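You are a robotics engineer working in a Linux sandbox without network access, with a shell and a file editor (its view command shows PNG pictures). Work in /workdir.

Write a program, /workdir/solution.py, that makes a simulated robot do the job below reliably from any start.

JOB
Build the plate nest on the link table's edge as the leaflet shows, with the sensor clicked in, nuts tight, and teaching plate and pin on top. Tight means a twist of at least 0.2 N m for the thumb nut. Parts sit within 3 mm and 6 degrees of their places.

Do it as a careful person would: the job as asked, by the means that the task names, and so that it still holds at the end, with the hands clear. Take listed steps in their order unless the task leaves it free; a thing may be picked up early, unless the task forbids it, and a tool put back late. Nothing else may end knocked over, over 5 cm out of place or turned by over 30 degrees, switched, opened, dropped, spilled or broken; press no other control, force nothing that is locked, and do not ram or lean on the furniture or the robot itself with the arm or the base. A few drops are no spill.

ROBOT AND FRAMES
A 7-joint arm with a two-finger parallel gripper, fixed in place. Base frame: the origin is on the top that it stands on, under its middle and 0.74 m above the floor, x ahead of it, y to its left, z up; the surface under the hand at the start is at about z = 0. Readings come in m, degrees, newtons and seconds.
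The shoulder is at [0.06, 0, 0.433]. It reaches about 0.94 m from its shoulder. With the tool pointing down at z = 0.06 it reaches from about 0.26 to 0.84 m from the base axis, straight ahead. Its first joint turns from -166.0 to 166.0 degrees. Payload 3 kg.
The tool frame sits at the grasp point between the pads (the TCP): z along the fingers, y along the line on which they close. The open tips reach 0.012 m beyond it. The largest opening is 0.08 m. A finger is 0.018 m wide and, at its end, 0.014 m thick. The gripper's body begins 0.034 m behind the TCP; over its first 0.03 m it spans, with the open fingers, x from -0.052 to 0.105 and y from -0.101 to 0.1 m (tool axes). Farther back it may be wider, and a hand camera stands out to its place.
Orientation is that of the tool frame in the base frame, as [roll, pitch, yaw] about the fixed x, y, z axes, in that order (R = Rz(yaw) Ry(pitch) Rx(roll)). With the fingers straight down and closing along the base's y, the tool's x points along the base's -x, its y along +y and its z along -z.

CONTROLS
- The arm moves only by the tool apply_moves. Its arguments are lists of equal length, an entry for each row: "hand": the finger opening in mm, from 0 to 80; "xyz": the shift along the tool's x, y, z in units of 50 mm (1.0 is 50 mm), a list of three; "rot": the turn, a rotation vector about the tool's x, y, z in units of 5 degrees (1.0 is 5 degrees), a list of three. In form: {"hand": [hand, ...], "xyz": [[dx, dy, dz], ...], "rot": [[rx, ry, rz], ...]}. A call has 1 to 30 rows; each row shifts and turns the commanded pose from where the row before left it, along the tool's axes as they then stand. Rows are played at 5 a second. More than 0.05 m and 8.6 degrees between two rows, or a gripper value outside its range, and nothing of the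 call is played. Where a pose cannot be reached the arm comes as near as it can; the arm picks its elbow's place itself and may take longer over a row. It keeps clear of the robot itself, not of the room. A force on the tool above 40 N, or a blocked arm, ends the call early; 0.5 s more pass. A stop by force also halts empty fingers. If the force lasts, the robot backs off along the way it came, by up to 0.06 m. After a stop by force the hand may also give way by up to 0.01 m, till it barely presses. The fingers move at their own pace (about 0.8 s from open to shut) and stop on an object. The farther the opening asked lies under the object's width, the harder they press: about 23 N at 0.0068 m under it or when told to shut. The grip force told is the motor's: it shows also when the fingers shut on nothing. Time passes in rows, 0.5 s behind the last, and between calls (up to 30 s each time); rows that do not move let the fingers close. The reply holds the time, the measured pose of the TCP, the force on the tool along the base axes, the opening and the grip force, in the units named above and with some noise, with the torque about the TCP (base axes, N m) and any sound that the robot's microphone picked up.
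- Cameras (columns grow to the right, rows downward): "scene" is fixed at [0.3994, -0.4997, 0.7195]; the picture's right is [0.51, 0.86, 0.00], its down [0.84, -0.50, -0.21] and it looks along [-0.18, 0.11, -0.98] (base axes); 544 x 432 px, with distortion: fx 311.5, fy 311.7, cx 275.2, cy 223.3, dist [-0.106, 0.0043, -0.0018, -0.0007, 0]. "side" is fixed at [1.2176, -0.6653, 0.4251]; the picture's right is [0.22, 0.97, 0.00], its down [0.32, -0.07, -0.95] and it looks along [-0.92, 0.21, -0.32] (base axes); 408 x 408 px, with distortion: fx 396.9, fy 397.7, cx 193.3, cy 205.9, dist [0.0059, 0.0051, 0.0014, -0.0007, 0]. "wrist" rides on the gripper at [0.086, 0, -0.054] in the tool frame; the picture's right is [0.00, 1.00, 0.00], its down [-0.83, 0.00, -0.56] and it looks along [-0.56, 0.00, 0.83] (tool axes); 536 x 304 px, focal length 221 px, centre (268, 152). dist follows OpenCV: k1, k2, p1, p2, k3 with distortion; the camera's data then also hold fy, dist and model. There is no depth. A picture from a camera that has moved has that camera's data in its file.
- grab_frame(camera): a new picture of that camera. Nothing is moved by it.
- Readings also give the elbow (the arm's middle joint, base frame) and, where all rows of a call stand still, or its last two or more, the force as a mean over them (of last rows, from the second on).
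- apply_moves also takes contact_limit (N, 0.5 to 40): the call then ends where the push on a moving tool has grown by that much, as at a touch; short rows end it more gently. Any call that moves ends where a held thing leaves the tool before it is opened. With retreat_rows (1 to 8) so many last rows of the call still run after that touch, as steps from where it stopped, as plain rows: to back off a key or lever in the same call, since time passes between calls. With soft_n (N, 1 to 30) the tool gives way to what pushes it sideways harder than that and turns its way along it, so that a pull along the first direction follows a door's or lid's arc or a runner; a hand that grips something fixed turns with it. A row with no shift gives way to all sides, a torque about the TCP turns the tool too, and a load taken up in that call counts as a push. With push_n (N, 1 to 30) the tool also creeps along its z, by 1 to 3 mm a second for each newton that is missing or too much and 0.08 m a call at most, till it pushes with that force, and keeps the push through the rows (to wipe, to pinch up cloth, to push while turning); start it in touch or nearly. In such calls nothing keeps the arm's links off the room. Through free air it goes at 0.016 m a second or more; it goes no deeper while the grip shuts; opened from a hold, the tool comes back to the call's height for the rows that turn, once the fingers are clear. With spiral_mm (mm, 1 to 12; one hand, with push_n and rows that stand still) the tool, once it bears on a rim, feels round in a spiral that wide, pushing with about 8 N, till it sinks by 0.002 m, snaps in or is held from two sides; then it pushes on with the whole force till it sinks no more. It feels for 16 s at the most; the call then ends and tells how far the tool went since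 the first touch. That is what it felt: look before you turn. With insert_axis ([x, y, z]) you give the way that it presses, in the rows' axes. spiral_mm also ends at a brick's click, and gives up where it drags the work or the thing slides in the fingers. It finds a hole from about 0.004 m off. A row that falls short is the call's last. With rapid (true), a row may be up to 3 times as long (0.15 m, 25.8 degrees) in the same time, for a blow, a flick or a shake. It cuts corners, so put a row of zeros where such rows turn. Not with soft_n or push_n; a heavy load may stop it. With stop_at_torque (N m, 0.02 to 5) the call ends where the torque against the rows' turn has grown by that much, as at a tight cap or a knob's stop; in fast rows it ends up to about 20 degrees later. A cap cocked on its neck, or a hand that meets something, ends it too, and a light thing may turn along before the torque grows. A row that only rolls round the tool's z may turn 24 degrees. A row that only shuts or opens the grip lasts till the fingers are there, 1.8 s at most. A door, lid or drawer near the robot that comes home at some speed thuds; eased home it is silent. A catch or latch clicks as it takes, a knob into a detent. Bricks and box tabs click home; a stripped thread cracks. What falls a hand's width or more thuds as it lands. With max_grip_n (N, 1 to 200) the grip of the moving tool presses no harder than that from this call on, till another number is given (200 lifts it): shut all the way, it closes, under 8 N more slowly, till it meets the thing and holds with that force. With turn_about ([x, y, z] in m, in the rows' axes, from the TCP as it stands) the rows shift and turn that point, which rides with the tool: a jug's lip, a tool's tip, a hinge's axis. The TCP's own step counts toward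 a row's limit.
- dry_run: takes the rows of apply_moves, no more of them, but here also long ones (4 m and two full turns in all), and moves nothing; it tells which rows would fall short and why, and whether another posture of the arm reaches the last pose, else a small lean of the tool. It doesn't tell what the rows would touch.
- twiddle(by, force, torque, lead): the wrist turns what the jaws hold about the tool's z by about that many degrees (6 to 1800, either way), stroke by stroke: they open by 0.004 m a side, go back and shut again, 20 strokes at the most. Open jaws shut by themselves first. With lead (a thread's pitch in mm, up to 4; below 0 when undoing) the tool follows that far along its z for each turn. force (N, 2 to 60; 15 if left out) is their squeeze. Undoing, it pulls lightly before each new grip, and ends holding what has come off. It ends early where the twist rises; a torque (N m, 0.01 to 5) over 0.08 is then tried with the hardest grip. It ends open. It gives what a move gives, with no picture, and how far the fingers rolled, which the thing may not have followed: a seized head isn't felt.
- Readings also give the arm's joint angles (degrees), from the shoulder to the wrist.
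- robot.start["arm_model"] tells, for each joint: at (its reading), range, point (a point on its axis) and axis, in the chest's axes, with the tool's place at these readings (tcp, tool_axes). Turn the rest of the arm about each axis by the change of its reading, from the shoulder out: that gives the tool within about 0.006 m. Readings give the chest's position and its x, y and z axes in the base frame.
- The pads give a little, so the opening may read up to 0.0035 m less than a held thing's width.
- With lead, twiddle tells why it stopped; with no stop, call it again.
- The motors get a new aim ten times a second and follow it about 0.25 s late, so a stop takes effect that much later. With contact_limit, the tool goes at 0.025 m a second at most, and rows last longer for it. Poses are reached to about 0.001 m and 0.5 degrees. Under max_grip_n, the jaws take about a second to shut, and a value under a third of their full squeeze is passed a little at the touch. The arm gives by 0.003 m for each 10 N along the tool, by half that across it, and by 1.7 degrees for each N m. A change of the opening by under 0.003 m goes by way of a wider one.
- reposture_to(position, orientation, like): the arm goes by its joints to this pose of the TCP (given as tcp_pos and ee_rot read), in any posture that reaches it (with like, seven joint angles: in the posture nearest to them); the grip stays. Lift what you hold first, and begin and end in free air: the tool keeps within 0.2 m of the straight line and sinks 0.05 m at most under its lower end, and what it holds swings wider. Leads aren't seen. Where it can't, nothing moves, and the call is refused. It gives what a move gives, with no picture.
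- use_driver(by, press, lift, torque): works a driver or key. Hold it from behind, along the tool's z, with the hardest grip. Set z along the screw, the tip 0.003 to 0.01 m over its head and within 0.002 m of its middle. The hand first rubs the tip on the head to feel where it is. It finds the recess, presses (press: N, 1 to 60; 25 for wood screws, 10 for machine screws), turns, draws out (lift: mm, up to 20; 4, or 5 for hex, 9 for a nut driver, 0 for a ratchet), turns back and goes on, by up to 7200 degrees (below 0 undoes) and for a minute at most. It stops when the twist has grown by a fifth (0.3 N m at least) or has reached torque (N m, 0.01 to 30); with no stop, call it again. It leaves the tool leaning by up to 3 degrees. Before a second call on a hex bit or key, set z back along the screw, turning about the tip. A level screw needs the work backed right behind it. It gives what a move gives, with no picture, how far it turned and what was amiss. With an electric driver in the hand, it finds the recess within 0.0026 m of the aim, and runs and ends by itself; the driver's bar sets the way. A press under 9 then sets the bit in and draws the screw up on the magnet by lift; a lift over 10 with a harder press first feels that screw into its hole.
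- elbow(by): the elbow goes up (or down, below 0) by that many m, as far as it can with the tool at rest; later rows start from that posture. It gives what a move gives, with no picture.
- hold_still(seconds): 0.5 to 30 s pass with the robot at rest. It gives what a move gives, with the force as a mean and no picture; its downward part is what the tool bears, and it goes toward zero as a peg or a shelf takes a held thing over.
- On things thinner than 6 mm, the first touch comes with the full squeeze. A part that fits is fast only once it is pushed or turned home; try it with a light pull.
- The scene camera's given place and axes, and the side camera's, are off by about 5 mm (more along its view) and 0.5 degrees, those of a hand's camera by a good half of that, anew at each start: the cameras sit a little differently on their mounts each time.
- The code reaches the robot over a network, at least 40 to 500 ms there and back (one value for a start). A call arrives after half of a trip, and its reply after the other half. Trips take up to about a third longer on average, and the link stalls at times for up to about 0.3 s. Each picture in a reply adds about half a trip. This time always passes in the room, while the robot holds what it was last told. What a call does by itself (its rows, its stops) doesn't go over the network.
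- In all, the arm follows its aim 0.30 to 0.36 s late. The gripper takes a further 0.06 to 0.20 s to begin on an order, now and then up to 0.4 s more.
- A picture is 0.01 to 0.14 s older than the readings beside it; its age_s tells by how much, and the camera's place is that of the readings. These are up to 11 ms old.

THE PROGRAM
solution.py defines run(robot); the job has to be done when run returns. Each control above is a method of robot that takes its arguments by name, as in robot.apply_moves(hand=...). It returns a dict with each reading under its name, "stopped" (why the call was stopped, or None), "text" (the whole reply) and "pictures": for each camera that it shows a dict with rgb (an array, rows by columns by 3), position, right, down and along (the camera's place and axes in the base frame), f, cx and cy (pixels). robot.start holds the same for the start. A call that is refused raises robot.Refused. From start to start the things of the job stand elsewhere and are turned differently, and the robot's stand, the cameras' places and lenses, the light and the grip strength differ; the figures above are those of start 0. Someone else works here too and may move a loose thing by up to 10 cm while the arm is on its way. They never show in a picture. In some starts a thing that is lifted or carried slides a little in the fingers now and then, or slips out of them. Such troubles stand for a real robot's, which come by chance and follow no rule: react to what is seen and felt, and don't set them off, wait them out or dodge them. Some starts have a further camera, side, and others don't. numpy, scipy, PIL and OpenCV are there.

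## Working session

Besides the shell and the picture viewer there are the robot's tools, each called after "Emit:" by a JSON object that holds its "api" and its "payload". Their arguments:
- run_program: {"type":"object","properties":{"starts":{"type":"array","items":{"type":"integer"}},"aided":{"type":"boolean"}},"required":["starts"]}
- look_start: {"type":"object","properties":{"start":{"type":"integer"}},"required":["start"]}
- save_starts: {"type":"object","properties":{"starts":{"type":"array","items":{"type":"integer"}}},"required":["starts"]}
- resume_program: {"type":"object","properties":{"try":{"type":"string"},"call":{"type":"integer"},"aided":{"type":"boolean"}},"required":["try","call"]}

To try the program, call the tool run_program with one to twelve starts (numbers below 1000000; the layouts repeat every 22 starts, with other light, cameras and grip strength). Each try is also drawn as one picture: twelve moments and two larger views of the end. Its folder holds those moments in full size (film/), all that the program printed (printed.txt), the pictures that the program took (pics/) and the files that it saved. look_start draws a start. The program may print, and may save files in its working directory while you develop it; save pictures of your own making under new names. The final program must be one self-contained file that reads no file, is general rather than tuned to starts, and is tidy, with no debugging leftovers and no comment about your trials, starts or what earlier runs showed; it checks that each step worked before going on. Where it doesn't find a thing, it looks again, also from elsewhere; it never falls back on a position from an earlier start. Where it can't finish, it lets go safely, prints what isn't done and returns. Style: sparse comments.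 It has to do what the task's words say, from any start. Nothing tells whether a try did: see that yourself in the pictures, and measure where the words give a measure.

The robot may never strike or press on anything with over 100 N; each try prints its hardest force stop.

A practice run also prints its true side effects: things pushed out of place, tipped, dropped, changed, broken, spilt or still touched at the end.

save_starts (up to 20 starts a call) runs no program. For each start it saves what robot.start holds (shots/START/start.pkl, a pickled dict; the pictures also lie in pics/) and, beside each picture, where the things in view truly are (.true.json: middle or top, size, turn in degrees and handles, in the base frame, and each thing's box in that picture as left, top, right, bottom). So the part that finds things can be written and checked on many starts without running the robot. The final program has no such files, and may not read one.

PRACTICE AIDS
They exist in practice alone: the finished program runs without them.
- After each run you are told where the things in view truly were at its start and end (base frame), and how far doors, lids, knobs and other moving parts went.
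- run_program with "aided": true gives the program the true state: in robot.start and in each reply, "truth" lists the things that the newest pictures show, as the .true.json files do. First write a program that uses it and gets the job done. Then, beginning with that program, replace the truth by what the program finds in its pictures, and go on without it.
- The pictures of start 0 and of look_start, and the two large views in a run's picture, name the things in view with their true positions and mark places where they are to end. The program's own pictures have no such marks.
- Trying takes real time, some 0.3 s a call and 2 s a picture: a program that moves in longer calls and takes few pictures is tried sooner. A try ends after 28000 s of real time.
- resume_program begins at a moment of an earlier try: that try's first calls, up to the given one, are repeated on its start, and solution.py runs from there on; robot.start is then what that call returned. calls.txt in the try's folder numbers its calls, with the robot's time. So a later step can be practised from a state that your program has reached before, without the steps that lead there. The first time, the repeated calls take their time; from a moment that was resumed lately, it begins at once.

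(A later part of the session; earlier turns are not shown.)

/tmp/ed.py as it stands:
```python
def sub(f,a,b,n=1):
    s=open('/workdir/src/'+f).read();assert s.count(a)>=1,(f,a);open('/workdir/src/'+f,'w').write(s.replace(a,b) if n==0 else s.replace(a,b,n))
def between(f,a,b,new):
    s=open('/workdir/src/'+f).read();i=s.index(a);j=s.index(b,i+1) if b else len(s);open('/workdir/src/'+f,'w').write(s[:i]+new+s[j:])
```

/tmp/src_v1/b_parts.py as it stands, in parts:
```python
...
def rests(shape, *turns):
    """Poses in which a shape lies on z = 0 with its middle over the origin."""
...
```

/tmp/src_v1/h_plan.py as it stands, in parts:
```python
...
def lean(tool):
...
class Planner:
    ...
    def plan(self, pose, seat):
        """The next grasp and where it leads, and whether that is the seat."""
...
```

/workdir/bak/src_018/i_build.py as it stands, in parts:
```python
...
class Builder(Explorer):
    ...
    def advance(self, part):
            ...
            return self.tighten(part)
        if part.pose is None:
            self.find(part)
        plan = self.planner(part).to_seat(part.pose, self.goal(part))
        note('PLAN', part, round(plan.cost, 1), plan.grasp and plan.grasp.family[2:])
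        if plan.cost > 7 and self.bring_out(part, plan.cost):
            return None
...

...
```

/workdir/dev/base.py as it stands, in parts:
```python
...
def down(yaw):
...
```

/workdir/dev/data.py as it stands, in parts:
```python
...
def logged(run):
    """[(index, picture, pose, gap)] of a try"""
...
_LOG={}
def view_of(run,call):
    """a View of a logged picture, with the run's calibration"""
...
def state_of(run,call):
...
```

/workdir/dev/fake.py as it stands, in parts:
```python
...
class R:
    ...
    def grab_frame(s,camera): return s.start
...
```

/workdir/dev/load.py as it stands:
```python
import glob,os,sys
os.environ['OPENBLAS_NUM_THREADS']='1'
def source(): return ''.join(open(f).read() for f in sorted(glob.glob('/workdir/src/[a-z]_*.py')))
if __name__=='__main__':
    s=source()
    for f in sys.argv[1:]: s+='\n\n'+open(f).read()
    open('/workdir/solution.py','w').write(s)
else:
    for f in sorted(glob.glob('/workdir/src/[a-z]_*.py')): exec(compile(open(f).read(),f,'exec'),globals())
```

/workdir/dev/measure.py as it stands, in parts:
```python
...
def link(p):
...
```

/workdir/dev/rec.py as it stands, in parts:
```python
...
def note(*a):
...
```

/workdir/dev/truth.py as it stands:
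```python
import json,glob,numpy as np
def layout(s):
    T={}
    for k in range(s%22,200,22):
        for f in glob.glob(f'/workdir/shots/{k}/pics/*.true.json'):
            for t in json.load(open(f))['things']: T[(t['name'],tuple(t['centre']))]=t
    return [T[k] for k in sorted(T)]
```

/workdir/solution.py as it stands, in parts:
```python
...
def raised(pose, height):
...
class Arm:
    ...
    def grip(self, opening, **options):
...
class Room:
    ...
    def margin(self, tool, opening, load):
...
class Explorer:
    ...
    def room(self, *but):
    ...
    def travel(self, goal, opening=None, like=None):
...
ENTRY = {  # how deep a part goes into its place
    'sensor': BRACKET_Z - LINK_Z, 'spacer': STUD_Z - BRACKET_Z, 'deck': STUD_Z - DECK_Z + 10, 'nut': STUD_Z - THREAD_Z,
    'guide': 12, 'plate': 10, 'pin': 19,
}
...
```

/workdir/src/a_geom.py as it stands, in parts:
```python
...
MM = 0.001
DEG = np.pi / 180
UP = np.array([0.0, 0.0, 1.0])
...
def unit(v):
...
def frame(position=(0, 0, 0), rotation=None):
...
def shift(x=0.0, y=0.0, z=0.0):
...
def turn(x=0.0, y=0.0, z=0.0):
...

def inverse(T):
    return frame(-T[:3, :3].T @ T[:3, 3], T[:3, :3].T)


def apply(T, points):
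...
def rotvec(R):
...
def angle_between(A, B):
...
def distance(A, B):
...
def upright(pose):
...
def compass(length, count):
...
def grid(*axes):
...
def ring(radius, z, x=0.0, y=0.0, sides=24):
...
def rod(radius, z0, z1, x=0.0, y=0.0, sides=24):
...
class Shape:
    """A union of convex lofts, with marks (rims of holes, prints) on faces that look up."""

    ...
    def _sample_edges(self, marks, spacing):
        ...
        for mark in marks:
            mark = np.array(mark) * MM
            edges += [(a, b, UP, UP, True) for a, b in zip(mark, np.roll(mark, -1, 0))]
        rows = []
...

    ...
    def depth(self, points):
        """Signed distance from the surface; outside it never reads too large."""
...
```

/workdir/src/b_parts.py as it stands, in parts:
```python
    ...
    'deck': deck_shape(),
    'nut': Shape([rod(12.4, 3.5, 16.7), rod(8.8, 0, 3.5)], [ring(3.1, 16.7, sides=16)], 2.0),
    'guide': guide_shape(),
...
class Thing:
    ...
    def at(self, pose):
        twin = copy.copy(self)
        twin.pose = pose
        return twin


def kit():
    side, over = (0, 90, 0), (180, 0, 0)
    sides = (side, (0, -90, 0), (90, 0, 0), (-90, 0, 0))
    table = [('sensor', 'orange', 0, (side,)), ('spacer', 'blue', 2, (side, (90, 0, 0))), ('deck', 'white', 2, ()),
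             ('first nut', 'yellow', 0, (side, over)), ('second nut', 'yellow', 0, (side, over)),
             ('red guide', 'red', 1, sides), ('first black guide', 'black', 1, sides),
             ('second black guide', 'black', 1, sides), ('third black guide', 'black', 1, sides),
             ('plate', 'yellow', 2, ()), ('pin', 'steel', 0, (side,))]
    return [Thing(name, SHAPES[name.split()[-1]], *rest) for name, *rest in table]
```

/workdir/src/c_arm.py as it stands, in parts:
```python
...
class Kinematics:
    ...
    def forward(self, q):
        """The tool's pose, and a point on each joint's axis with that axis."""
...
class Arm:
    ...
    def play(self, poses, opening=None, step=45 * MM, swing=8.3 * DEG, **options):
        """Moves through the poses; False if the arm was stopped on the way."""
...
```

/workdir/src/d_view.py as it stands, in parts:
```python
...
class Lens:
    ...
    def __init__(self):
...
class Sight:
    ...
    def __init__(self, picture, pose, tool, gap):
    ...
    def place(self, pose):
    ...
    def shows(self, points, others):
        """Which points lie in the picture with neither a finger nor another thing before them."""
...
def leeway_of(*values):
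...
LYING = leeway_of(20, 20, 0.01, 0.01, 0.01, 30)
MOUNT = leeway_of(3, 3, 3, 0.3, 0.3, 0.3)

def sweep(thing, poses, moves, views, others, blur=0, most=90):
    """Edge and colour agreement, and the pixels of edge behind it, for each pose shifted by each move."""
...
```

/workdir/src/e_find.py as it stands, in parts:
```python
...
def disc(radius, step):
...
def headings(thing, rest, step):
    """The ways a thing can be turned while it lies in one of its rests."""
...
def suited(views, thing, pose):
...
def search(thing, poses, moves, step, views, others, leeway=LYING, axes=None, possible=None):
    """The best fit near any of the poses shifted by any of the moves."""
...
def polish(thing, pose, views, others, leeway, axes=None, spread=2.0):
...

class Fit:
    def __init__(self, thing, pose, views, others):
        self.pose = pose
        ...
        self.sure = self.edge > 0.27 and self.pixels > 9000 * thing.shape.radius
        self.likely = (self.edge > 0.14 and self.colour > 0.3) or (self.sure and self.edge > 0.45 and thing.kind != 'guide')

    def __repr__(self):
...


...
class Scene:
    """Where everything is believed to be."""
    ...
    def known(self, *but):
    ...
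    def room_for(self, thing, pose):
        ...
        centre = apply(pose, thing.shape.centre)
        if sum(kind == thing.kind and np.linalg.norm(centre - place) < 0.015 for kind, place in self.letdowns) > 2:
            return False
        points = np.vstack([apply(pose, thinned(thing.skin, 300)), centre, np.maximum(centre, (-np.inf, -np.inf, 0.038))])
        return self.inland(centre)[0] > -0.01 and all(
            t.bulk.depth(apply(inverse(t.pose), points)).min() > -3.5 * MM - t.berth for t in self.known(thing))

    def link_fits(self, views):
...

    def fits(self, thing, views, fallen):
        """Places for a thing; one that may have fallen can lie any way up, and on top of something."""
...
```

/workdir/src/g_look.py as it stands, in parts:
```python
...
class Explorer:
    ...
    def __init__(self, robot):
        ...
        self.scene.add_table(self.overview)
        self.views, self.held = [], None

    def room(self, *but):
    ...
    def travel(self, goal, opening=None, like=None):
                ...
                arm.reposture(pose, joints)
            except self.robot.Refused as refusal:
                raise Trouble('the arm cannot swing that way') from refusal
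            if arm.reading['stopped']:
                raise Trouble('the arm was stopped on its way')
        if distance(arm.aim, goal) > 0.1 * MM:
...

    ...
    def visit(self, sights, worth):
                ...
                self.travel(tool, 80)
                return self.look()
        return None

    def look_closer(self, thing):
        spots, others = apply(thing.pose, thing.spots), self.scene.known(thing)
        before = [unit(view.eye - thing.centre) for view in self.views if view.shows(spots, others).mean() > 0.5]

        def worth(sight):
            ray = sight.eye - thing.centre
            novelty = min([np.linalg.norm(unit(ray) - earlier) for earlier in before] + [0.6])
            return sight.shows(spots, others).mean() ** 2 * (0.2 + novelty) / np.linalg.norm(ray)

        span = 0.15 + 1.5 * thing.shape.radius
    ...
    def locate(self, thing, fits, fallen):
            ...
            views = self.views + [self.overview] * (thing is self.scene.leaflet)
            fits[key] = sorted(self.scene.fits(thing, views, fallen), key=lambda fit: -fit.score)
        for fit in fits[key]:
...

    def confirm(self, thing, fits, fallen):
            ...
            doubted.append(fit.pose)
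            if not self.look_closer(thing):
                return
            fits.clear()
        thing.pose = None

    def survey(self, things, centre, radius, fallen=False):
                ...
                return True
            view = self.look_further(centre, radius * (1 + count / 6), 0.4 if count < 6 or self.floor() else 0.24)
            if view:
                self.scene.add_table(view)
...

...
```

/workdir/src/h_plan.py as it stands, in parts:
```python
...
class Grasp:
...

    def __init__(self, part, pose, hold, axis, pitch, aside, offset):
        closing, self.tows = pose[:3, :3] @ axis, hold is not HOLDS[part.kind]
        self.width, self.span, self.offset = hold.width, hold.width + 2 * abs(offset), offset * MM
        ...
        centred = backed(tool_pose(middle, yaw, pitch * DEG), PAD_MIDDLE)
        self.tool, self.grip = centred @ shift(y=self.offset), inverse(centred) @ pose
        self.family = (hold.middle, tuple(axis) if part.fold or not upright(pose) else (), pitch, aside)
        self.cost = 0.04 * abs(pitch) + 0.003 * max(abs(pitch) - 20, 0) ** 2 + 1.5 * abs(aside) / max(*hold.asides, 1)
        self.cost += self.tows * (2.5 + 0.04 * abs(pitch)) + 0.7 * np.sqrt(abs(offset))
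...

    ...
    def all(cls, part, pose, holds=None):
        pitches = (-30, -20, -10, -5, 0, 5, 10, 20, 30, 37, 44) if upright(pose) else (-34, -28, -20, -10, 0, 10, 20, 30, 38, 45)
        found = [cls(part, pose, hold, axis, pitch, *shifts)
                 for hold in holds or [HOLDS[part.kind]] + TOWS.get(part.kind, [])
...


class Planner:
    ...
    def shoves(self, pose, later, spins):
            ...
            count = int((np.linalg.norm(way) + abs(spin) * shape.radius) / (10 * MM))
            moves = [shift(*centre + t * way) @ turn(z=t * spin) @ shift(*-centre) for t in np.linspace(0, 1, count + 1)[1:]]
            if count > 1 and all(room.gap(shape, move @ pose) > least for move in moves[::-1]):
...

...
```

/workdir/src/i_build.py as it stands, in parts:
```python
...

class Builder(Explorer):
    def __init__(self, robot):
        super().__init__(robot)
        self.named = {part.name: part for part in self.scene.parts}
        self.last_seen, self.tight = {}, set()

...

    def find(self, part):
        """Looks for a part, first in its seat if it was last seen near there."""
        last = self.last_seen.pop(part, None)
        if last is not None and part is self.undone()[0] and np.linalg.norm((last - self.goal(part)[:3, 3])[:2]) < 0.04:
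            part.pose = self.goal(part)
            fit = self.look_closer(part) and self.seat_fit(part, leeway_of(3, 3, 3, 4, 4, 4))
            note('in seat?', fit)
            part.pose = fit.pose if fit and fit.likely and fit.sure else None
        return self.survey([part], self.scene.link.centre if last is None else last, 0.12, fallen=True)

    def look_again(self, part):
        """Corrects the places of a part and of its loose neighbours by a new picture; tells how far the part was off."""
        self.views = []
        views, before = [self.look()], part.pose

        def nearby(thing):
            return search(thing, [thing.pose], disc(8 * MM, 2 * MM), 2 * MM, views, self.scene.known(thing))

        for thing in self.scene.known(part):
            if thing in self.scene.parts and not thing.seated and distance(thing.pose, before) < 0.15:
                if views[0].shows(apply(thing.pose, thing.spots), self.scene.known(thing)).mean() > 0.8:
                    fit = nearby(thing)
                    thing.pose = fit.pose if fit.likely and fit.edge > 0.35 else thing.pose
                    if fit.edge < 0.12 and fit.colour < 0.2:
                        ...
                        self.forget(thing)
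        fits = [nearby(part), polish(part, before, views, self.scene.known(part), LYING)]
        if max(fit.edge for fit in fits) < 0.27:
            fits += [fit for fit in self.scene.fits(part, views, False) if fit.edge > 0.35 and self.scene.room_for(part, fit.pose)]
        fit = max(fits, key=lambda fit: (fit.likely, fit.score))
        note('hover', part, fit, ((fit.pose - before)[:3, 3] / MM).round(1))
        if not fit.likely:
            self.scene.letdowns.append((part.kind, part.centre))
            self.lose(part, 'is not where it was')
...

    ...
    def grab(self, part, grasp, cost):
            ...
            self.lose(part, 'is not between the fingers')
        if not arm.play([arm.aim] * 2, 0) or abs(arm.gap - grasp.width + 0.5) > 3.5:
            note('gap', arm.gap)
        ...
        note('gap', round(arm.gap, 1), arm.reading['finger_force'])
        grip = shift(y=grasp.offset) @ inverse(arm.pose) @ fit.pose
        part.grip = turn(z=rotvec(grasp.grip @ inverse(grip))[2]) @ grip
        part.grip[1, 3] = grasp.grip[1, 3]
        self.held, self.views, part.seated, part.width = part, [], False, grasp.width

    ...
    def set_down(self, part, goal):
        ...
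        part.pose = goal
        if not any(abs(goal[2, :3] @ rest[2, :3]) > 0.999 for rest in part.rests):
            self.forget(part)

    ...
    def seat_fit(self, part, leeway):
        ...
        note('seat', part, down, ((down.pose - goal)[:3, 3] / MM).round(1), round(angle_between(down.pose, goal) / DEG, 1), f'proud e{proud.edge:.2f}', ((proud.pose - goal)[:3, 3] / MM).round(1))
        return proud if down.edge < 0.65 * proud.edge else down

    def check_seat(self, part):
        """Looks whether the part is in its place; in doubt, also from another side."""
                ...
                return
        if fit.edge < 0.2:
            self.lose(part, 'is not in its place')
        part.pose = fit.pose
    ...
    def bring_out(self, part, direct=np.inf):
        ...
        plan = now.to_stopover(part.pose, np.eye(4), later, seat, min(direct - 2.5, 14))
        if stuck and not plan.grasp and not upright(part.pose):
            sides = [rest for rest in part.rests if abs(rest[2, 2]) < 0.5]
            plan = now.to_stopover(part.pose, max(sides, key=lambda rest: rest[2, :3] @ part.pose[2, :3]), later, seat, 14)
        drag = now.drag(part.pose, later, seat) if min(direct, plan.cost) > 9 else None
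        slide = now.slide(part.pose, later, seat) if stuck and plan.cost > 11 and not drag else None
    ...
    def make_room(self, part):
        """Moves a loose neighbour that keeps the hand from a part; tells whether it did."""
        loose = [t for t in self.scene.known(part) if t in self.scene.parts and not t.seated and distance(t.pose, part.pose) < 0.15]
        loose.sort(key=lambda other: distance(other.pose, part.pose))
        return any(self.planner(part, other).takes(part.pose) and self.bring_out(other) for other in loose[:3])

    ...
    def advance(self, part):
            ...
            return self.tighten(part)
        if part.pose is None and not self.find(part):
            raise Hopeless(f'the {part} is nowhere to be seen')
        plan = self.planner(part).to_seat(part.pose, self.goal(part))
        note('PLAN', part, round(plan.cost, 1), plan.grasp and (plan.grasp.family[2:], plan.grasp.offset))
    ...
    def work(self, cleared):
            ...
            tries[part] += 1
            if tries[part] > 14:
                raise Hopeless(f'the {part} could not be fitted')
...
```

```bash
cd /workdir; python3 - <<'E'
import re,glob,collections,numpy as np
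D=collections.defaultdict(list)
for f in glob.glob('runs/01[89]_*/notes.txt'):
    if '019_start44' in f: continue
    for l in open(f):
        m=re.match(r'\[\d+\] (seat|hover|at) (?:\w+ )*?(\w+) e(-?[\d.]+) c([\d.]+) px(\d+)',l)
        if m: D[m[1],m[2]].append([float(x) for x in m.groups()[2:]])
for k in sorted(D):
    a=np.array(D[k]);print(k,len(a),'edge',np.percentile(a[:,0],[0,5,25,50]).round(2),'col',np.percentile(a[:,1],[0,5,50]).round(2),'px',np.percentile(a[:,2],[0,5,50]).round())
E
for s in 58 32 34; do echo == $s; grep -B7 -A3 TROUBLE runs/019_start$s/notes.txt | cut -c1-170; done
```

```text
('at', 'deck') 25 edge [0.31 0.48 0.62 0.72] col [0.23 0.28 0.61] px [2303. 2333. 3681.]
('at', 'guide') 74 edge [0.4  0.44 0.53 0.56] col [0.73 0.91 0.99] px [218. 480. 888.]
('at', 'nut') 35 edge [0.4  0.43 0.45 0.49] col [0.6  0.86 0.99] px [182. 248. 524.]
('at', 'pin') 19 edge [0.35 0.35 0.46 0.51] col [0.46 0.5  0.62] px [ 83.  86. 405.]
('at', 'plate') 15 edge [0.58 0.59 0.64 0.69] col [0.97 0.98 0.99] px [1644. 1662. 2408.]
('at', 'sensor') 22 edge [0.44 0.5  0.53 0.56] col [0.86 0.9  0.94] px [460. 498. 518.]
('at', 'spacer') 21 edge [0.23 0.62 0.71 0.74] col [0.84 0.85 0.99] px [ 807.  986. 1373.]
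('hover', 'deck') 32 edge [0.07 0.58 0.66 0.71] col [0.09 0.24 0.65] px [1107. 1112. 1516.]
('hover', 'guide') 75 edge [0.33 0.44 0.52 0.58] col [0.73 0.92 0.97] px [218. 310. 356.]
('hover', 'nut') 39 edge [0.36 0.4  0.44 0.49] col [0.01 0.17 0.97] px [123. 134. 201.]
('hover', 'pin') 21 edge [0.17 0.18 0.28 0.45] col [0.28 0.29 0.62] px [ 46.  83. 135.]
('hover', 'plate') 15 edge [0.46 0.54 0.6  0.62] col [0.95 0.96 0.97] px [ 757.  763. 1018.]
('hover', 'sensor') 24 edge [0.48 0.54 0.57 0.61] col [0.77 0.85 0.92] px [151. 185. 193.]
('hover', 'spacer') 38 edge [0.06 0.27 0.31 0.69] col [0.01 0.4  0.95] px [431. 494. 584.]
('seat', 'deck') 18 edge [0.68 0.7  0.74 0.76] col [0.19 0.22 0.56] px [ 796. 1105. 1538.]
('seat', 'guide') 61 edge [0.13 0.43 0.5  0.58] col [0.02 0.96 0.97] px [223. 269. 349.]
('seat', 'nut') 63 edge [0.03 0.35 0.46 0.5 ] col [0.   0.92 0.97] px [132. 204. 216.]
('seat', 'pin') 14 edge [0.12 0.19 0.34 0.4 ] col [0.13 0.34 0.6 ] px [73. 76. 82.]
('seat', 'plate') 15 edge [0.57 0.58 0.62 0.66] col [0.94 0.95 0.97] px [ 748.  775. 1029.]
('seat', 'sensor') 22 edge [0.49 0.52 0.56 0.57] col [0.85 0.86 0.88] px [142. 159. 164.]
('seat', 'spacer') 22 edge [0.2  0.39 0.51 0.57] col [0.   0.91 0.95] px [318. 380. 538.]
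== 58
[58] OUT third black guide 10.6 (True, (45, 0), 0.0) None None
[62] hover third black guide e0.33 c0.96 px362 at [413.6 258.9  10.9] up-0.00 [-3.5  0.1 -0. ]
[64] at third black guide e0.40 c0.98 px749 at [413.  258.7  10.3] up-0.00 [-0.7 -0.2 -0.6] arm [-2.7 -2.   0.1]
[65] gap 42.1 25.5
[71] grip SLID e0.08 [0.2, -0.2, 0.2, 0.1, -0.5, -0.0] e0.13 [-8.2, -0.3, 8.7, 0.5, 0.1, -0.4] e0.45 [-0.4, 0.1, 1.5, 0.6, -14.7, 0.0]
[73] STOP apply_moves stopped in row 3: the force on the tool changed by as much as was asked; the commanded pose now lies on the row's line, as far along as the 
[73] down [ 0.1 -1.2  7.1]
[73] TROUBLE the third black guide did not come down on the table
[75] grip  e0.59 [0.2, -0.1, -0.2, 0.3, 0.7, -0.1] e0.49 [-1.0, -0.1, 0.6, 0.4, -0.0, -0.0] e0.61 [0.6, -0.1, -0.5, 0.2, 1.3, -0.1]
[79] grip  e0.46 [-0.2, 0.2, 0.2, -0.8, 0.9, -0.4] e0.18 [0.8, 0.2, 0.2, 0.0, -0.0, -0.5] e0.42 [0.2, 0.1, 1.0, -0.2, 7.2, -0.3]
[81] STOP apply_moves stopped in row 8: the force on the tool changed by as much as was asked; the commanded pose now lies on the row's line, as far along as the 
== 32
[297] gap 27.7 37.1
[301] grip  e0.63 [0.1, 0.1, -0.0, 0.0, -0.1, 0.3] e0.51 [-0.0, 0.1, 0.4, 0.2, 0.7, 0.3] e0.63 [0.1, 0.1, -0.0, 0.0, -0.1, 0.3]
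[301] base deck e0.52 c0.00 px403 at [459.3 246.6  70. ] up1.00 [-0.3 -0.9  0.3]
[303] press [-1.8  0.8 -0.2] []
[306] seat plate e0.62 c0.94 px1095 at [458.8 247.4 101. ] up1.00 [-0.9 -0.1  0.1] 0.9 proud e0.47 [-0.4  0.6  1.5]
[306] PLAN pin 0.6 ((0, 0), 0.0)
[310] hover pin e0.28 c0.29 px134 at [568.2 162.4   0. ] up1.00 [-0.5  0.7 -0. ]
[310] TROUBLE the pin is not where it was
[310] pin e0.37 c0.34 px34 at [367.3 203.6  52.7] up0.00
[313] pin e0.16 c0.78 px254 at [408.9 196.2 116. ] up0.00
[315] pin e0.39 c0.53 px209 at [568.3 162.2   0. ] up1.00
[317] pin e0.39 c0.54 px308 at [568.2 162.3   0. ] up1.00
[317] PLAN pin 0.6 ((0, 0), 0.0)
[320] hover pin e0.24 c0.28 px134 at [567.8 162.6   0. ] up1.00 [-0.4  0.3  0. ]
[320] TROUBLE the pin is not where it was
[320] pin e0.41 c0.75 px46 at [364.9 198.9  52.7] up0.00
[323] pin e0.20 c0.87 px167 at [395.8 200.1  87.6] up0.00
[325] pin e0.36 c0.55 px220 at [568.3 162.2   0. ] up1.00
== 34
[57] grip  e0.68 [0.3, 0.0, -0.1, -0.1, 0.2, 0.1] e0.65 [0.3, 0.1, 0.0, -0.2, -0.1, 0.1] e0.68 [0.3, 0.0, -0.2, -0.0, 0.2, 0.1]
[57] base link table e0.62 c0.91 px799 at [565.8 -71.2  -0.6] up1.00 [ 0.  -0.6 -0.6]
[59] press [ 0.1 -0.  -0.3] []
[62] seat spacer e0.63 c0.95 px580 at [565.7 -70.8  51.7] up1.00 [-0.1 -0.2 -0. ] 0.7 proud e0.62 [-0.1 -0.4  0.2]
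[62] PLAN deck 0.8 ((0, 0), 0.0)
[65] hover deck e0.74 c0.53 px1538 at [ 743.1 -275.6   -0. ] up1.00 [ 0.5 -0.2 -0. ]
[66] STOP apply_moves stopped in row 2: the force on the tool changed by as much as was asked; the commanded pose now lies on the row's line, as far along as the 
[66] TROUBLE the deck could not be got at
[66] deck e0.22 c0.49 px1211 at [ 746.6 -285.    -0. ] up1.00
[69] deck e0.49 c0.38 px2380 at [ 743.1 -275.6   -0. ] up1.00
[69] PLAN deck 2.3 ((0, -20), 0.0)
[72] hover deck e0.07 c0.09 px1212 at [ 739.7 -269.5   -0. ] up1.00 [-3.4  6.1  0. ]
[72] TROUBLE the deck is not where it was
[72] deck None
[75] deck e0.75 c0.57 px1945 at [ 676.2 -292.8   -0. ] up1.00
[77] deck e0.75 c0.62 px2782 at [ 676.2 -292.8   -0. ] up1.00
```

```bash
cd /workdir; cat > /tmp/e1.py <<'E'
exec(open('/tmp/ed.py').read())
# geometry
sub('a_geom.py','''def inverse(T):''','''def about(point, motion):
    return shift(*point) @ motion @ shift(*-point)


def inverse(T):''')
sub('a_geom.py','''with marks (rims of holes, prints) on faces that look up.''','''with marks (rims of holes, prints) on its level faces.''')
sub('a_geom.py','''            mark = np.array(mark) * MM
            edges += [(a, b, UP, UP, True) for''','''            mark, normal = np.array(mark) * MM, UP if mark[0][2] else -UP
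            edges += [(a, b, normal, normal, True) for''')
sub('b_parts.py','''rod(8.8, 0, 3.5)], [ring(3.1, 16.7, sides=16)], 2.0)''','''rod(8, 0, 3.5)], [ring(3.1, z, sides=16) for z in (0, 16.7)], 2.0)''')
sub('b_parts.py','''        twin.pose = pose
        return twin
''','''        twin.pose = pose
        return twin

    def levelled(self, pose):
        """The nearest pose in which it could rest on a flat top."""
        ups = [rest[2, :3] for rest in self.rests] + [unit(pose[2, :3] * (1, 1, 0))] * (not self.fold)
        up = pose[:3, :3] @ max(ups, key=pose[2, :3].dot)
        return about(apply(pose, self.shape.centre), turn(*unit(np.cross(up, UP)) * np.arccos(np.clip(up[2], -1, 1)))) @ pose

    def slant(self, pose):
        return angle_between(pose, self.levelled(pose))

    def lookalikes(self, pose):
        """Other ways round in which it would fill much the same space."""
        turns = [turn(x=i * np.pi) @ turn(z=j * np.pi / 2) for i in range(2) for j in range(4 if self.fold else 1)]
        poses = [pose @ about(self.shape.centre, motion) for motion in turns[1:] if self.fold < 2]
        return [pose for pose in poses if self.slant(pose) < 56 * DEG]
''')
# fitting
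sub('d_view.py','''MOUNT = leeway_of''','''LEANING = leeway_of(20, 20, 20, 30, 30, 30)
MOUNT = leeway_of''')
sub('e_find.py','''        self.likely = (self.edge > 0.14 and self.colour > 0.3) or (self.sure and self.edge > 0.45 and thing.kind != 'guide')
''','''        tinted = self.colour > (0.2 if thing.colour == 'steel' else 0.3)
        self.likely = (self.edge > 0.14 and tinted) or (self.sure and self.edge > 0.45 and thing.kind != 'guide')
        self.present = self.likely or (self.edge > 0.33 and self.pixels > 80)
''')
sub('e_find.py','''class Fit:
''','''def leaning(thing, pose, views, others, possible):
    """The best fit near a pose for a thing that has come to rest at a slant."""
    step, cube = max(4 * MM, thing.shape.radius / 10), grid(*[np.arange(-3, 4)] * 3)
    for tilts, spin, moves in (((0, 15, 30, 45), 14, step * (cube + 2 * UP)), ((0, 8, 16), 6, step / 2 * cube)):
        spins = (0, spin, -spin) if thing.fold or not upright(pose) else (0,)
        turns = [turn(*way) @ turn(z=a * DEG) for i, tilt in enumerate(tilts) for way in compass(tilt * DEG, 1 + 5 * i) for a in spins]
        poses = [about(apply(pose, thing.shape.centre), motion) @ pose for motion in turns]
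        fit = search(thing, poses, moves, np.ptp(moves) / 8, views, others, LEANING, possible=possible)
        pose = fit.pose
    return best_way_round(thing, fit, views, others, LEANING)


def best_way_round(thing, fit, views, others, leeway, handicap=0.0):
    rivals = [polish(thing, pose, views, others, leeway, spread=3) for pose in thing.lookalikes(fit.pose)]
    return max([fit] + rivals, key=lambda rival: rival.score - handicap * (rival is not fit))


class Fit:
    """How well a pose agrees with the pictures: enough to be sure, to be likely, or to be present where it was expected."""

''')
between('e_find.py','''    def fits(self, thing, views, fallen):''',None,'''    def nearest(self, views, place):
        views = [view for view in views if view.shows(place[None] + 0.02 * UP, [self.leaflet]).all()]
        return sorted(views, key=lambda view: np.linalg.norm(view.eye - place))[:4]

    def resting_fits(self, thing, views, fallen):
        step, others = max(2.5 * MM, thing.shape.radius / 16), self.known(thing)
        moves, possible = disc(0.5 * thing.shape.radius + 3 * MM, step), functools.partial(self.room_for, thing)
        for level in [(0.0, None)] + self.levels(thing) * fallen:
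            for seed in self.seeds(thing, views, fallen, *level):
                near = self.nearest(views, seed)
                for rest in thing.rests[:None if fallen else 1] if near else ():
                    poses = [shift(*seed) @ pose for pose in headings(thing, rest, 2.5 * step)]
                    vague = thing.colour in ('black', 'steel')
                    if not vague or sweep(thing, poses[::3], moves, suited(near, thing, rest), others, step / 2, 40)[0].max() > 0.1:
                        yield search(thing, poses, moves, step, near, others, possible=possible)

    def leaning_fits(self, thing, views, rough):
        """From rough fits that lie close to something else."""
        others, possible, tried = self.known(thing), functools.partial(self.room_for, thing), []
        for fit in rough:
            centre = apply(fit.pose, thing.shape.centre)
            near = self.nearest(views, centre)
            close = any(t.bulk.depth(apply(inverse(t.pose), [centre]))[0] < thing.shape.radius + 5 * MM for t in others)
            repeat = any(distance(fit.pose, pose) < 0.3 * thing.shape.radius and fit.pose[:3, 2] @ pose[:3, 2] > 0.9 for pose in tried)
            if close and near and not repeat and len(tried) < 3:
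                tried.append(fit.pose)
                fit = leaning(thing, fit.pose, near, others, possible)
                fit.score -= 0.08
                yield fit

    def fits(self, thing, views, fallen, last=None):
        """Places for a thing, the best first. One that may have fallen can lie any way up, and on or against something."""
        def rank(fit):
            return -fit.score + (0 if last is None else 0.5 * max(np.linalg.norm((fit.pose[:3, 3] - last)[:2]) - 0.15, 0))

        if thing is self.link or thing is self.leaflet:
            return sorted(self.link_fits(views) if thing is self.link else self.leaflet_fits(views), key=rank)
        fits = sorted(self.resting_fits(thing, views, fallen), key=rank)
        if last is not None and fits and not (fits[0].edge > 0.5 and fits[0].sure):
            fits += self.leaning_fits(thing, views, fits[:10])
        return sorted(fits, key=rank)
''')
sub('e_find.py','''        if sum(kind == thing.kind and np.linalg.norm(centre - place) < 0.015 for kind, place in self.letdowns) > 2:
            return False
''','''        if sum(kind == thing.kind and np.linalg.norm(centre - place) < 0.015 for kind, place in self.letdowns) > 2:
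            return False
        if np.linalg.norm(centre[:2]) > 1.05 and thing in self.parts or apply(pose, thing.shape.corners)[:, 2].min() < -4 * MM:
            return False
''')
# looking
sub('g_look.py','''        self.views, self.held = [], None
''','''        self.views, self.held, self.last_seen = [], None, {}
''')
sub('g_look.py','''            except self.robot.Refused as refusal:
                raise Trouble('the arm cannot swing that way') from refusal
            if arm.reading['stopped']:
''','''            except self.robot.Refused:
                arm.play([arm.model.forward(q)[0] for q in np.linspace(arm.joints, joints, 9)[1:-1]] + [pose] * 3, step=0.03)
            if arm.reading['stopped'] or distance(arm.pose, pose) > 0.02:
                arm.aim = arm.pose
''')
sub('g_look.py','''sorted(self.scene.fits(thing, views, fallen), key=lambda fit: -fit.score)''','''self.scene.fits(thing, views, fallen, self.last_seen.get(thing))''')
sub('g_look.py','''            if not self.look_closer(thing):
                return
            fits.clear()
''','''            if self.look_closer(thing):
                fits.clear()
            elif fit.sure or thing not in self.last_seen:
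                return
            else:
                self.scene.letdowns += [(thing.kind, thing.centre)] * 3
''')
sub('g_look.py','''            view = self.look_further(centre, radius * (1 + count / 6), 0.4 if count < 6 or self.floor() else 0.24)
''','''            wide = count % 4 == 3 if fallen else count < 6
            view = self.look_further(centre, radius * (1 + count / 6), 0.4 if wide or self.floor() else 0.23)
''')
# planning
sub('h_plan.py','''    def __init__(self, part, pose, hold, axis, pitch, aside, offset):
''','''    def __init__(self, part, pose, slant, hold, axis, pitch, aside, offset):
''')
sub('h_plan.py','''        self.tool, self.grip = centred @ shift(y=self.offset), inverse(centred) @ pose
''','''        self.tool, self.grip = slant @ centred @ shift(y=self.offset), inverse(centred) @ pose
''')
sub('h_plan.py','''        self.cost = 0.04 * abs(pitch) + 0.003 * max(abs(pitch) - 20, 0) ** 2 +''','''        self.cost = 0.04 * lean(self.tool) + 0.003 * max(abs(pitch) - 20, 0) ** 2 +''')
sub('h_plan.py','''        pitches = (-30, -20,''','''        slant, pose = pose @ inverse(part.levelled(pose)), part.levelled(pose)
        pitches = (-30, -20,''')
sub('h_plan.py','''found = [cls(part, pose, hold,''','''found = [cls(part, pose, slant, hold,''')
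sub('h_plan.py','''[shift(*centre + t * way) @ turn(z=t * spin) @ shift(*-centre) for''','''[shift(*t * way) @ about(centre, turn(z=t * spin)) for''')
# building
sub('i_build.py','''        self.last_seen, self.tight = {}, set()''','''        self.tight = set()''')
between('i_build.py','''    def find(self, part):''','''    def look_again''','''    def find(self, part):
        """Looks for a part, first in its seat if it was last seen near there."""
        last, goal = self.last_seen.get(part), self.goal(part)
        if last is not None and part is self.undone()[0] and np.linalg.norm((last - goal[:3, 3])[:2]) < 0.04:
            part.pose = goal
            fit = self.look_closer(part) and self.seat_fit(part, leeway_of(3, 3, 3, 4, 4, 4))
            note('in seat?', fit)
            part.pose = fit.pose if fit and fit.edge > 0.36 and fit.present else None
            part.seated = part.pose is not None and part.kind != 'sensor' and self.home(part, fit)
        found = self.survey([part], self.scene.link.centre if last is None else last, 0.12, fallen=True)
        self.last_seen.pop(part, None)
        return found

''')
sub('i_build.py','''        def nearby(thing):
            return search(thing, [thing.pose], disc(8 * MM, 2 * MM), 2 * MM, views, self.scene.known(thing))
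''','''        def nearby(thing):
            return search(thing, [thing.pose], disc(8 * MM, 2 * MM), 2 * MM, views, self.scene.known(thing), LYING + loose(thing))
''')
sub('i_build.py','''polish(part, before, views, self.scene.known(part), LYING)]''','''polish(part, before, views, self.scene.known(part), LYING + loose(part))]''')
sub('i_build.py','''fit.pose if fit.likely and fit.edge > 0.35 else''','''fit.pose if fit.present and fit.edge > 0.35 else''')
sub('i_build.py','''key=lambda fit: (fit.likely, fit.score))''','''key=lambda fit: (fit.present, fit.score))''')
sub('i_build.py','''        if not fit.likely:
            self.scene.letdowns''','''        if not fit.present:
            self.scene.letdowns''')
between('i_build.py','''        self.look()
        fit = polish(part, part.pose, self.views, self.scene.known(part), leeway_of(2, 2, 0.6''','''        if not arm.play([arm.aim] * 2, 0)''','''        self.look()
        others = self.scene.known(part)
        fit = polish(part, part.pose, self.views, others, leeway_of(2, 2, 0.6, 0.01, 0.01, 3) + loose(part))
        note('at', part, fit, ((fit.pose - part.pose)[:3, 3] / MM).round(1), 'arm', ((inverse(grasp.tool) @ arm.pose)[:3, 3] / MM).round(1))
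        best = best_way_round(part, fit, self.views, others, LYING + loose(part), 0.06)
        if not best.present:
            self.lose(part, 'is not between the fingers')
        if best is not fit:
            note('other way', best)
            part.pose = best.pose
            raise Trouble(f'the {part} lies another way round')
''')
between('i_build.py','''        grip = shift(y=grasp.offset) @''','''        self.held, self.views, part.seated''','''        seen, middle = shift(y=grasp.offset) @ inverse(arm.pose) @ fit.pose, apply(grasp.grip, part.shape.centre)
        swing = about(middle, turn(y=rotvec(seen @ inverse(grasp.grip))[1]))
        part.grip = shift(*(apply(seen, part.shape.centre) - middle) * (1, 0, 1)) @ swing @ grasp.grip
''')
sub('i_build.py','''        if not any(abs(goal[2, :3] @ rest[2, :3]) > 0.999 for rest in part.rests):''','''        if part.slant(goal) > 2 * DEG:''')
between('i_build.py','''    def check_seat(self, part):''','''        if fit.edge < 0.2:''','''    def home(self, part, fit):
        goal = self.goal(part)
        off = (fit.pose - goal)[:3, 3]
        plain = fit.edge > (0.14 if part.colour == 'steel' else 0.24)
        return plain and max(np.hypot(*off[:2]), off[2]) < 2.5 * MM and angle_between(fit.pose, goal) < 4.5 * DEG

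    def check_seat(self, part):
        """Looks whether the part is in its place; in doubt, also from other sides."""
        part.pose = self.goal(part)
        for attempt in range(3):
            self.look_closer(part) if attempt else self.look()
            fit = self.seat_fit(part, leeway_of(1, 1, 3, 2, 2, 2))
            part.seated = self.home(part, fit)
            if part.seated:
                return
''')
sub('i_build.py','''        if fit.edge < 0.2:
            self.lose''','''        if fit.edge < 0.3:
            self.lose''')
sub('i_build.py','''        if stuck and not plan.grasp and not upright(part.pose):
            sides = [rest for rest in part.rests if abs(rest[2, 2]) < 0.5]
''','''        sides = [rest for rest in part.rests if abs(rest[2, 2]) < 0.5]
        if stuck and sides and not plan.grasp and not upright(part.pose):
''')
sub('i_build.py','''        if part.pose is None and not self.find(part):
            raise Hopeless(f'the {part} is nowhere to be seen')
''','''        if part.pose is None:
            if not self.find(part):
                raise Hopeless(f'the {part} is nowhere to be seen')
            return None
''')
sub('i_build.py','tries[part] > 14','tries[part] > 30')
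sub('i_build.py','''

class Builder(Explorer):''','''

def loose(part):
    """The further leeway of a part that leans on something."""
    return leeway_of(0, 0, 2, 3, 3, 0) * (part.slant(part.pose) > 0.5 * DEG)


class Builder(Explorer):''')
sub('i_build.py','''        loose = [t for t in self.scene.known(part) if t in self.scene.parts and not t.seated and distance(t.pose, part.pose) < 0.15]
        loose.sort(key=lambda other: distance(other.pose, part.pose))
        return any(self.planner(part, other).takes(part.pose) and self.bring_out(other) for other in loose[:3])''','''        return any(self.planner(part, other).takes(part.pose) and self.bring_out(other) for other in self.neighbours(part)[:3])''')
sub('i_build.py','''    def look_again(self, part):''','''    def neighbours(self, part):
        """The loose parts close to a part, the nearest first."""
        others = [t for t in self.scene.known(part) if t in self.scene.parts and not t.seated and distance(t.pose, part.pose) < 0.15]
        return sorted(others, key=lambda other: distance(other.pose, part.pose))

    def look_again(self, part):''')
between('i_build.py','''        for thing in self.scene.known(part):
            if thing in self.scene.parts and not thing.seated and distance''','''        fits = [nearby(part)''','''        for thing in self.neighbours(part):
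            if views[0].shows(apply(thing.pose, thing.spots), self.scene.known(thing)).mean() > 0.8:
                fit = nearby(thing)
                thing.pose = fit.pose if fit.present and fit.edge > 0.35 else thing.pose
                if fit.edge < 0.12 and fit.colour < 0.2:
                    note('GONE', thing, fit)
                    self.forget(thing)
''')
E
python3 /tmp/e1.py && python3 -c "
import sys;sys.path.insert(0,'dev')
from load import *
s=Scene()
for p in s.parts:
    print(p,[ (round(p.slant(r)/DEG,2),len(p.lookalikes(r))) for r in p.rests], round(p.slant(turn(0.3,0.1,0))/DEG,1), round(p.slant(turn(1.3,0.1,0))/DEG,1))
"
```

```text
sensor [(0.0, 0), (0.0, 1)] 18.1 15.3
spacer [(0.0, 0), (0.0, 0), (0.0, 0)] 18.1 15.9
deck [(0.0, 0)] 18.1 74.7
first nut [(0.0, 1), (0.0, 1), (0.0, 1)] 18.1 15.3
second nut [(0.0, 1), (0.0, 1), (0.0, 1)] 18.1 15.3
red guide [(0.0, 3), (0.0, 7), (0.0, 7), (0.0, 7), (0.0, 7)] 18.1 15.9
first black guide [(0.0, 3), (0.0, 7), (0.0, 7), (0.0, 7), (0.0, 7)] 18.1 15.9
second black guide [(0.0, 3), (0.0, 7), (0.0, 7), (0.0, 7), (0.0, 7)] 18.1 15.9
third black guide [(0.0, 3), (0.0, 7), (0.0, 7), (0.0, 7), (0.0, 7)] 18.1 15.9
plate [(0.0, 0)] 18.1 74.7
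pin [(0.0, 0), (0.0, 1)] 18.1 15.3
```

```bash
cd /workdir; python3 - <<'E'
exec(open('/tmp/ed.py').read())
sub('i_build.py','''            part.pose = fit.pose if fit and fit.edge > 0.36 and fit.present else None
            part.seated = part.pose is not None and part.kind != 'sensor' and self.home(part, fit)
''','''            there = bool(fit) and fit.edge > 0.36 and fit.present
            part.seated = there and part.kind != 'sensor' and self.home(part, fit)
            part.pose = goal if part.seated else fit.pose if there else None
''')
E
cat > dev/t22.py <<'E'
from data import *
import sys,collections
M=collections.defaultdict(list)
for f in sorted(glob.glob('runs/019_*/notes.txt')+glob.glob('runs/018_*/notes.txt')):
    run=f.split('/')[1]
    for l in open(f):
        m=re.match(r'\[(\d+)\] at (.*?) e(-?[\d.]+) c[\d.]+ px\d+ at \[(.*?)\] up(\S+)',l)
        if not m or m[2] in('deck','spacer','plate'): continue
        c=int(m[1]);s=state_of(run,c);p=[t for t in s.parts if t.name==m[2]][0];pos=np.array(m[4].split(),float)*MM
        if p.pose is None or np.linalg.norm(p.pose[:3,3]-pos)>0.006: continue
        if not p.lookalikes(p.pose): continue
        V=[view_of(run,c-2),view_of(run,c)] if c-2 in (view_of(run,c) and __import__('data')._LOG[run][0]) else [view_of(run,c)]
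        o=[t for t in s.known(p) if t not in s.parts or t.seated]
        fit=polish(p,frame(pos,p.pose[:3,:3]),V,o,leeway_of(2,2,.6,.01,.01,3))
        r=max((polish(p,q,V,o,LYING,spread=3) for q in p.lookalikes(fit.pose)),key=lambda f:f.score)
        M[p.kind,upright(p.pose)].append(round(r.score-fit.score,2))
        if r.score-fit.score>-0.05: print(run,c,p,fit,r)
for k in M: print(k,sorted(M[k])[-8:],len(M[k]))
E
time python3 dev/t22.py
```

```text
018_start31 304 third black guide e0.44 c0.73 px218 at [711.6 -79.7  10.7] up-0.00 e0.43 c0.73 px218 at [711.7 -79.7  10.7] up-0.00
019_start58 64 third black guide e0.17 c0.90 px894 at [413.4 258.8  10.3] up-0.00 e0.19 c0.96 px746 at [413.6 258.8  10.3] up-0.00
('nut', np.True_) [-0.27, -0.27, -0.26, -0.24, -0.24, -0.23, -0.23, -0.09] 37
('guide', np.True_) [-0.15, -0.15, -0.15, -0.15, -0.14, -0.11, -0.11, -0.1] 66
('guide', np.False_) [-0.23, -0.19, -0.07, -0.01, 0.04] 5
('pin', np.False_) [-0.26] 1
real	3m14.712s
user	3m42.216s
sys	0m2.462s
```

```bash
cd /workdir; cat > dev/t23.py <<'E'
# leaning search in a world that is tilted about the part
from data import *
import sys,time,data
rng=np.random.default_rng(int(sys.argv[1]))
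for run in sys.argv[2:]:
    view_of(run,min(logged(run)[1])[0]);calls=sorted(data._LOG[run][0])
    first=min(int(f.split('state')[1][:-4]) for f in glob.glob(f'runs/{run}/state*.pkl'))
    s=state_of(run,first);V0=[view_of(run,c) for c in calls if c<=first]
    for p in s.parts:
        if p.pose is None: continue
        o=s.known(p);sp=apply(p.pose,p.spots)
        V=sorted([v for v in V0 if v.shows(sp,o).mean()>.7],key=lambda v:np.linalg.norm(v.eye-p.centre))[:3]
        if len(V)<2: continue
        true=Fit(p,p.pose,V,o)
        a=rng.uniform(8,45)*DEG;d=rng.uniform(0,6.28);c=p.centre
        W=shift(z=rng.uniform(0,.6)*p.shape.radius*np.sin(a))@about(c,turn(a*np.cos(d),a*np.sin(d),0))
        VV=[]
        for v in V:
            w=copy.copy(v);w.tool=W@v.tool;w.place(W@v.pose);VV.append(w)
        oo=[t.at(W@t.pose) for t in o]
        step=max(2.5*MM,p.shape.radius/16);moves=disc(.5*p.shape.radius+3*MM,step);t0=time.time()
        seed=c*(1,1,0)+np.r_[rng.normal(0,.003,2),0]
        rough=sorted([search(p,[shift(*seed)@q for q in headings(p,r,2.5*step)],moves,step,VV,oo) for r in p.rests],key=lambda f:-f.score)[:3]
        f=max([leaning(p,r.pose,VV,oo,None) for r in rough],key=lambda f:f.score)
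        T=W@p.pose
        err=min(angle_between(f.pose@turn(z=2*np.pi*i/(p.fold or 72)),T) for i in range(p.fold or 72))/DEG
        dist=np.linalg.norm(apply(f.pose,p.shape.centre)-apply(T,p.shape.centre))/MM
        print(run[4:],f'{p.name:20} tilt {a/DEG:.0f} range {np.linalg.norm(V[0].eye-c):.2f} true e{true.edge:.2f} rough e{rough[0].edge:.2f} lean e{f.edge:.2f} err {dist:.1f}mm {err:.0f}deg {time.time()-t0:.1f}s','' if dist<4 and err<8 else 'BAD')
E
python3 dev/t23.py 1 019_start30 019_start35 & python3 dev/t23.py 2 019_start37 019_start55 > /tmp/b.txt; wait; cat /tmp/b.txt
```

```text
start30 sensor               tilt 27 range 0.20 true e0.55 rough e0.19 lean e0.56 err 0.3mm 2deg 6.3s 
start30 spacer               tilt 24 range 0.29 true e0.79 rough e0.10 lean e0.67 err 1.5mm 3deg 12.8s 
start30 deck                 tilt 36 range 0.52 true e0.61 rough e0.06 lean e0.62 err 0.1mm 0deg 4.8s 
start30 first nut            tilt 25 range 0.26 true e0.60 rough e0.30 lean e0.60 err 0.6mm 2deg 8.8s 
start30 second nut           tilt 36 range 0.24 true e0.57 rough e0.20 lean e0.57 err 0.4mm 2deg 9.2s 
start30 red guide            tilt 35 range 0.23 true e0.39 rough e0.16 lean e0.59 err 1.2mm 2deg 15.5s 
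start30 first black guide    tilt 12 range 0.24 true e0.60 rough e0.27 lean e0.61 err 0.4mm 2deg 13.4s 
start30 second black guide   tilt 9 range 0.31 true e0.47 rough e0.27 lean e0.52 err 0.8mm 1deg 14.1s 
start30 third black guide    tilt 40 range 0.33 true e0.47 rough e0.12 lean e0.50 err 2.2mm 1deg 13.6s 
start30 plate                tilt 27 range 0.35 true e0.68 rough e0.19 lean e0.68 err 0.8mm 0deg 4.7s 
start30 pin                  tilt 37 range 0.19 true e0.45 rough e0.16 lean e0.45 err 0.5mm 1deg 5.9s 
start35 sensor               tilt 40 range 0.58 true e0.40 rough e0.06 lean e0.41 err 7.6mm 57deg 6.9s BAD
start35 spacer               tilt 8 range 0.30 true e0.59 rough e0.23 lean e0.61 err 0.2mm 1deg 13.5s 
start35 deck                 tilt 16 range 0.47 true e0.42 rough e0.16 lean e0.53 err 3.0mm 1deg 5.2s 
start35 first nut            tilt 26 range 0.25 true e0.55 rough e0.30 lean e0.59 err 0.9mm 2deg 10.0s 
start35 second nut           tilt 33 range 0.25 true e0.39 rough e0.23 lean e0.45 err 1.7mm 5deg 8.8s 
start35 red guide            tilt 17 range 0.23 true e0.33 rough e0.12 lean e0.30 err 2.1mm 9deg 14.2s BAD
start35 first black guide    tilt 39 range 0.60 true e0.37 rough e0.10 lean e0.39 err 8.2mm 3deg 11.4s BAD
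start35 second black guide   tilt 15 range 0.30 true e0.31 rough e0.18 lean e0.32 err 3.2mm 6deg 16.3s 
start35 third black guide    tilt 12 range 0.19 true e0.37 rough e0.14 lean e0.37 err 0.9mm 1deg 15.4s 
start35 plate                tilt 24 range 0.37 true e0.53 rough e0.15 lean e0.57 err 0.6mm 1deg 5.8s 
start35 pin                  tilt 28 range 0.19 true e0.50 rough e0.17 lean e0.52 err 0.7mm 1deg 5.7s 
start37 sensor               tilt 18 range 0.48 true e0.37 rough e0.31 lean e0.36 err 8.8mm 95deg 5.5s BAD
start37 spacer               tilt 35 range 0.32 true e0.61 rough e0.17 lean e0.62 err 1.4mm 1deg 12.1s 
start37 deck                 tilt 29 range 0.34 true e0.62 rough e0.17 lean e0.63 err 0.9mm 0deg 3.6s 
start37 first nut            tilt 31 range 0.29 true e0.48 rough e0.29 lean e0.53 err 1.5mm 3deg 9.6s 
start37 second nut           tilt 21 range 0.58 true e0.40 rough e0.31 lean e0.47 err 2.0mm 5deg 5.5s 
start37 red guide            tilt 42 range 0.30 true e0.36 rough e0.09 lean e0.18 err 11.9mm 127deg 16.4s BAD
start37 first black guide    tilt 15 range 0.19 true e0.51 rough e0.14 lean e0.53 err 0.3mm 1deg 13.4s 
start37 second black guide   tilt 23 range 0.22 true e0.49 rough e0.12 lean e0.52 err 0.6mm 1deg 14.6s 
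start37 third black guide    tilt 41 range 0.48 true e0.30 rough e0.16 lean e0.37 err 3.4mm 7deg 13.0s 
start37 plate                tilt 21 range 0.31 true e0.53 rough e0.23 lean e0.56 err 0.5mm 1deg 4.5s 
start37 pin                  tilt 34 range 0.19 true e0.47 rough e0.13 lean e0.49 err 0.8mm 2deg 5.7s 
start55 sensor               tilt 44 range 0.37 true e0.30 rough e0.23 lean e0.45 err 7.1mm 178deg 6.9s BAD
start55 spacer               tilt 14 range 0.45 true e0.65 rough e0.29 lean e0.70 err 4.5mm 1deg 13.4s BAD
start55 deck                 tilt 39 range 0.56 true e0.39 rough e0.17 lean e0.58 err 1.6mm 2deg 4.9s 
start55 first nut            tilt 27 range 0.41 true e0.45 rough e0.31 lean e0.53 err 1.5mm 8deg 9.9s 
start55 second nut           tilt 27 range 0.33 true e0.39 rough e0.23 lean e0.45 err 2.1mm 7deg 8.1s 
start55 red guide            tilt 10 range 0.41 true e0.42 rough e0.21 lean e0.43 err 0.6mm 1deg 16.6s 
start55 first black guide    tilt 19 range 0.19 true e0.56 rough e0.25 lean e0.34 err 0.7mm 8deg 13.7s 
start55 second black guide   tilt 24 range 0.28 true e0.47 rough e0.22 lean e0.49 err 0.5mm 2deg 15.8s 
start55 third black guide    tilt 27 range 0.30 true e0.50 rough e0.18 lean e0.52 err 0.9mm 0deg 14.2s 
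start55 plate                tilt 19 range 0.27 true e0.62 rough e0.23 lean e0.62 err 0.1mm 0deg 4.5s 
start55 pin                  tilt 10 range 0.34 true e0.39 rough e0.20 lean e0.46 err 2.7mm 2deg 5.0s 
```

```bash
cd /workdir; python3 - <<'E'
exec(open('/tmp/ed.py').read())
sub('i_build.py','''        return proud if down.edge < 0.65 * proud.edge else down
''','''        return best_way_round(part, proud if down.edge < 0.65 * proud.edge else down, self.views, others, leeway, 0.1)
''')
E
cat > dev/x_drop.py <<'E'
import os,re as _re
_START=int(_re.search(r'start(\d+)',os.getcwd())[1]) if 'start' in os.getcwd() else 0
_RNG=np.random.default_rng(_START+SALT)
_DROPPED=set()
_line_up=Builder.line_up
def line_up(self,part,goal):
    if part.name not in _DROPPED and _RNG.random()<CHANCE.get(part.kind,1):
        _DROPPED.add(part.name);arm=self.arm
        end=raised(goal@inverse(part.grip),ENTRY[part.kind]*MM+0.02)
        u=_RNG.choice([_RNG.uniform(0.1,1),_RNG.uniform(0.65,1)])
        stop=frame((1-u)*arm.pose[:3,3]+u*end[:3,3],end[:3,:3]);stop[2,3]=max(0.12,end[2,3]) if u>0.4 else 0.12
        stop=stop@turn(y=_RNG.uniform(-8,8)*DEG)
        while self.room().margin(stop,80,part)<8*MM and stop[2,3]<0.25: stop=raised(stop,0.005)
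        self.travel(stop)
        way=unit((end-stop)[:3,3]*(1,1,0))*0.012
        if self.room().margin(shift(*3*way)@stop,80,part)<5*MM: way*=0
        note('INJECT',part,round(u,2),(stop[:3,3]/MM).round(),'seat',(goal[:3,3]/MM).round())
        arm.play([shift(*way*i)@stop for i in (1,2,3)],min(part.width+14,80));arm.play([arm.aim]*3,80 if part.width>45 else None);arm.play([raised(arm.aim,0.02)]);arm.grip(0)
        raise Trouble('let go on purpose')
    _DROPPED.add(part.name)
    return _line_up(self,part,goal)
Builder.line_up=line_up
_find=Builder.find
def find(self,part):
    r=_find(self,part)
    t=self.robot.grab_frame(camera='scene').get('truth') or []
    t=t['things'] if isinstance(t,dict) else t
    note('FOUND',part,r,part.pose is not None and ((part.centre/MM).round(),part.pose[2,:3].round(2)),'truth',[(x.get('centre') or x.get('middle'),x.get('size')) for x in t if part.kind in x['name']])
    return r
Builder.find=find
E
echo "SALT=1;CHANCE={}" > dev/x_cfg.py; python3 dev/load.py dev/x_cfg.py dev/x_drop.py dev/rec.py; python3 -c "import ast;ast.parse(open('/workdir/solution.py').read())"; cp -r src bak/src_021; grep -n "getcwd" -r runs/020_start64/printed.txt
```

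```text
(no output)
```

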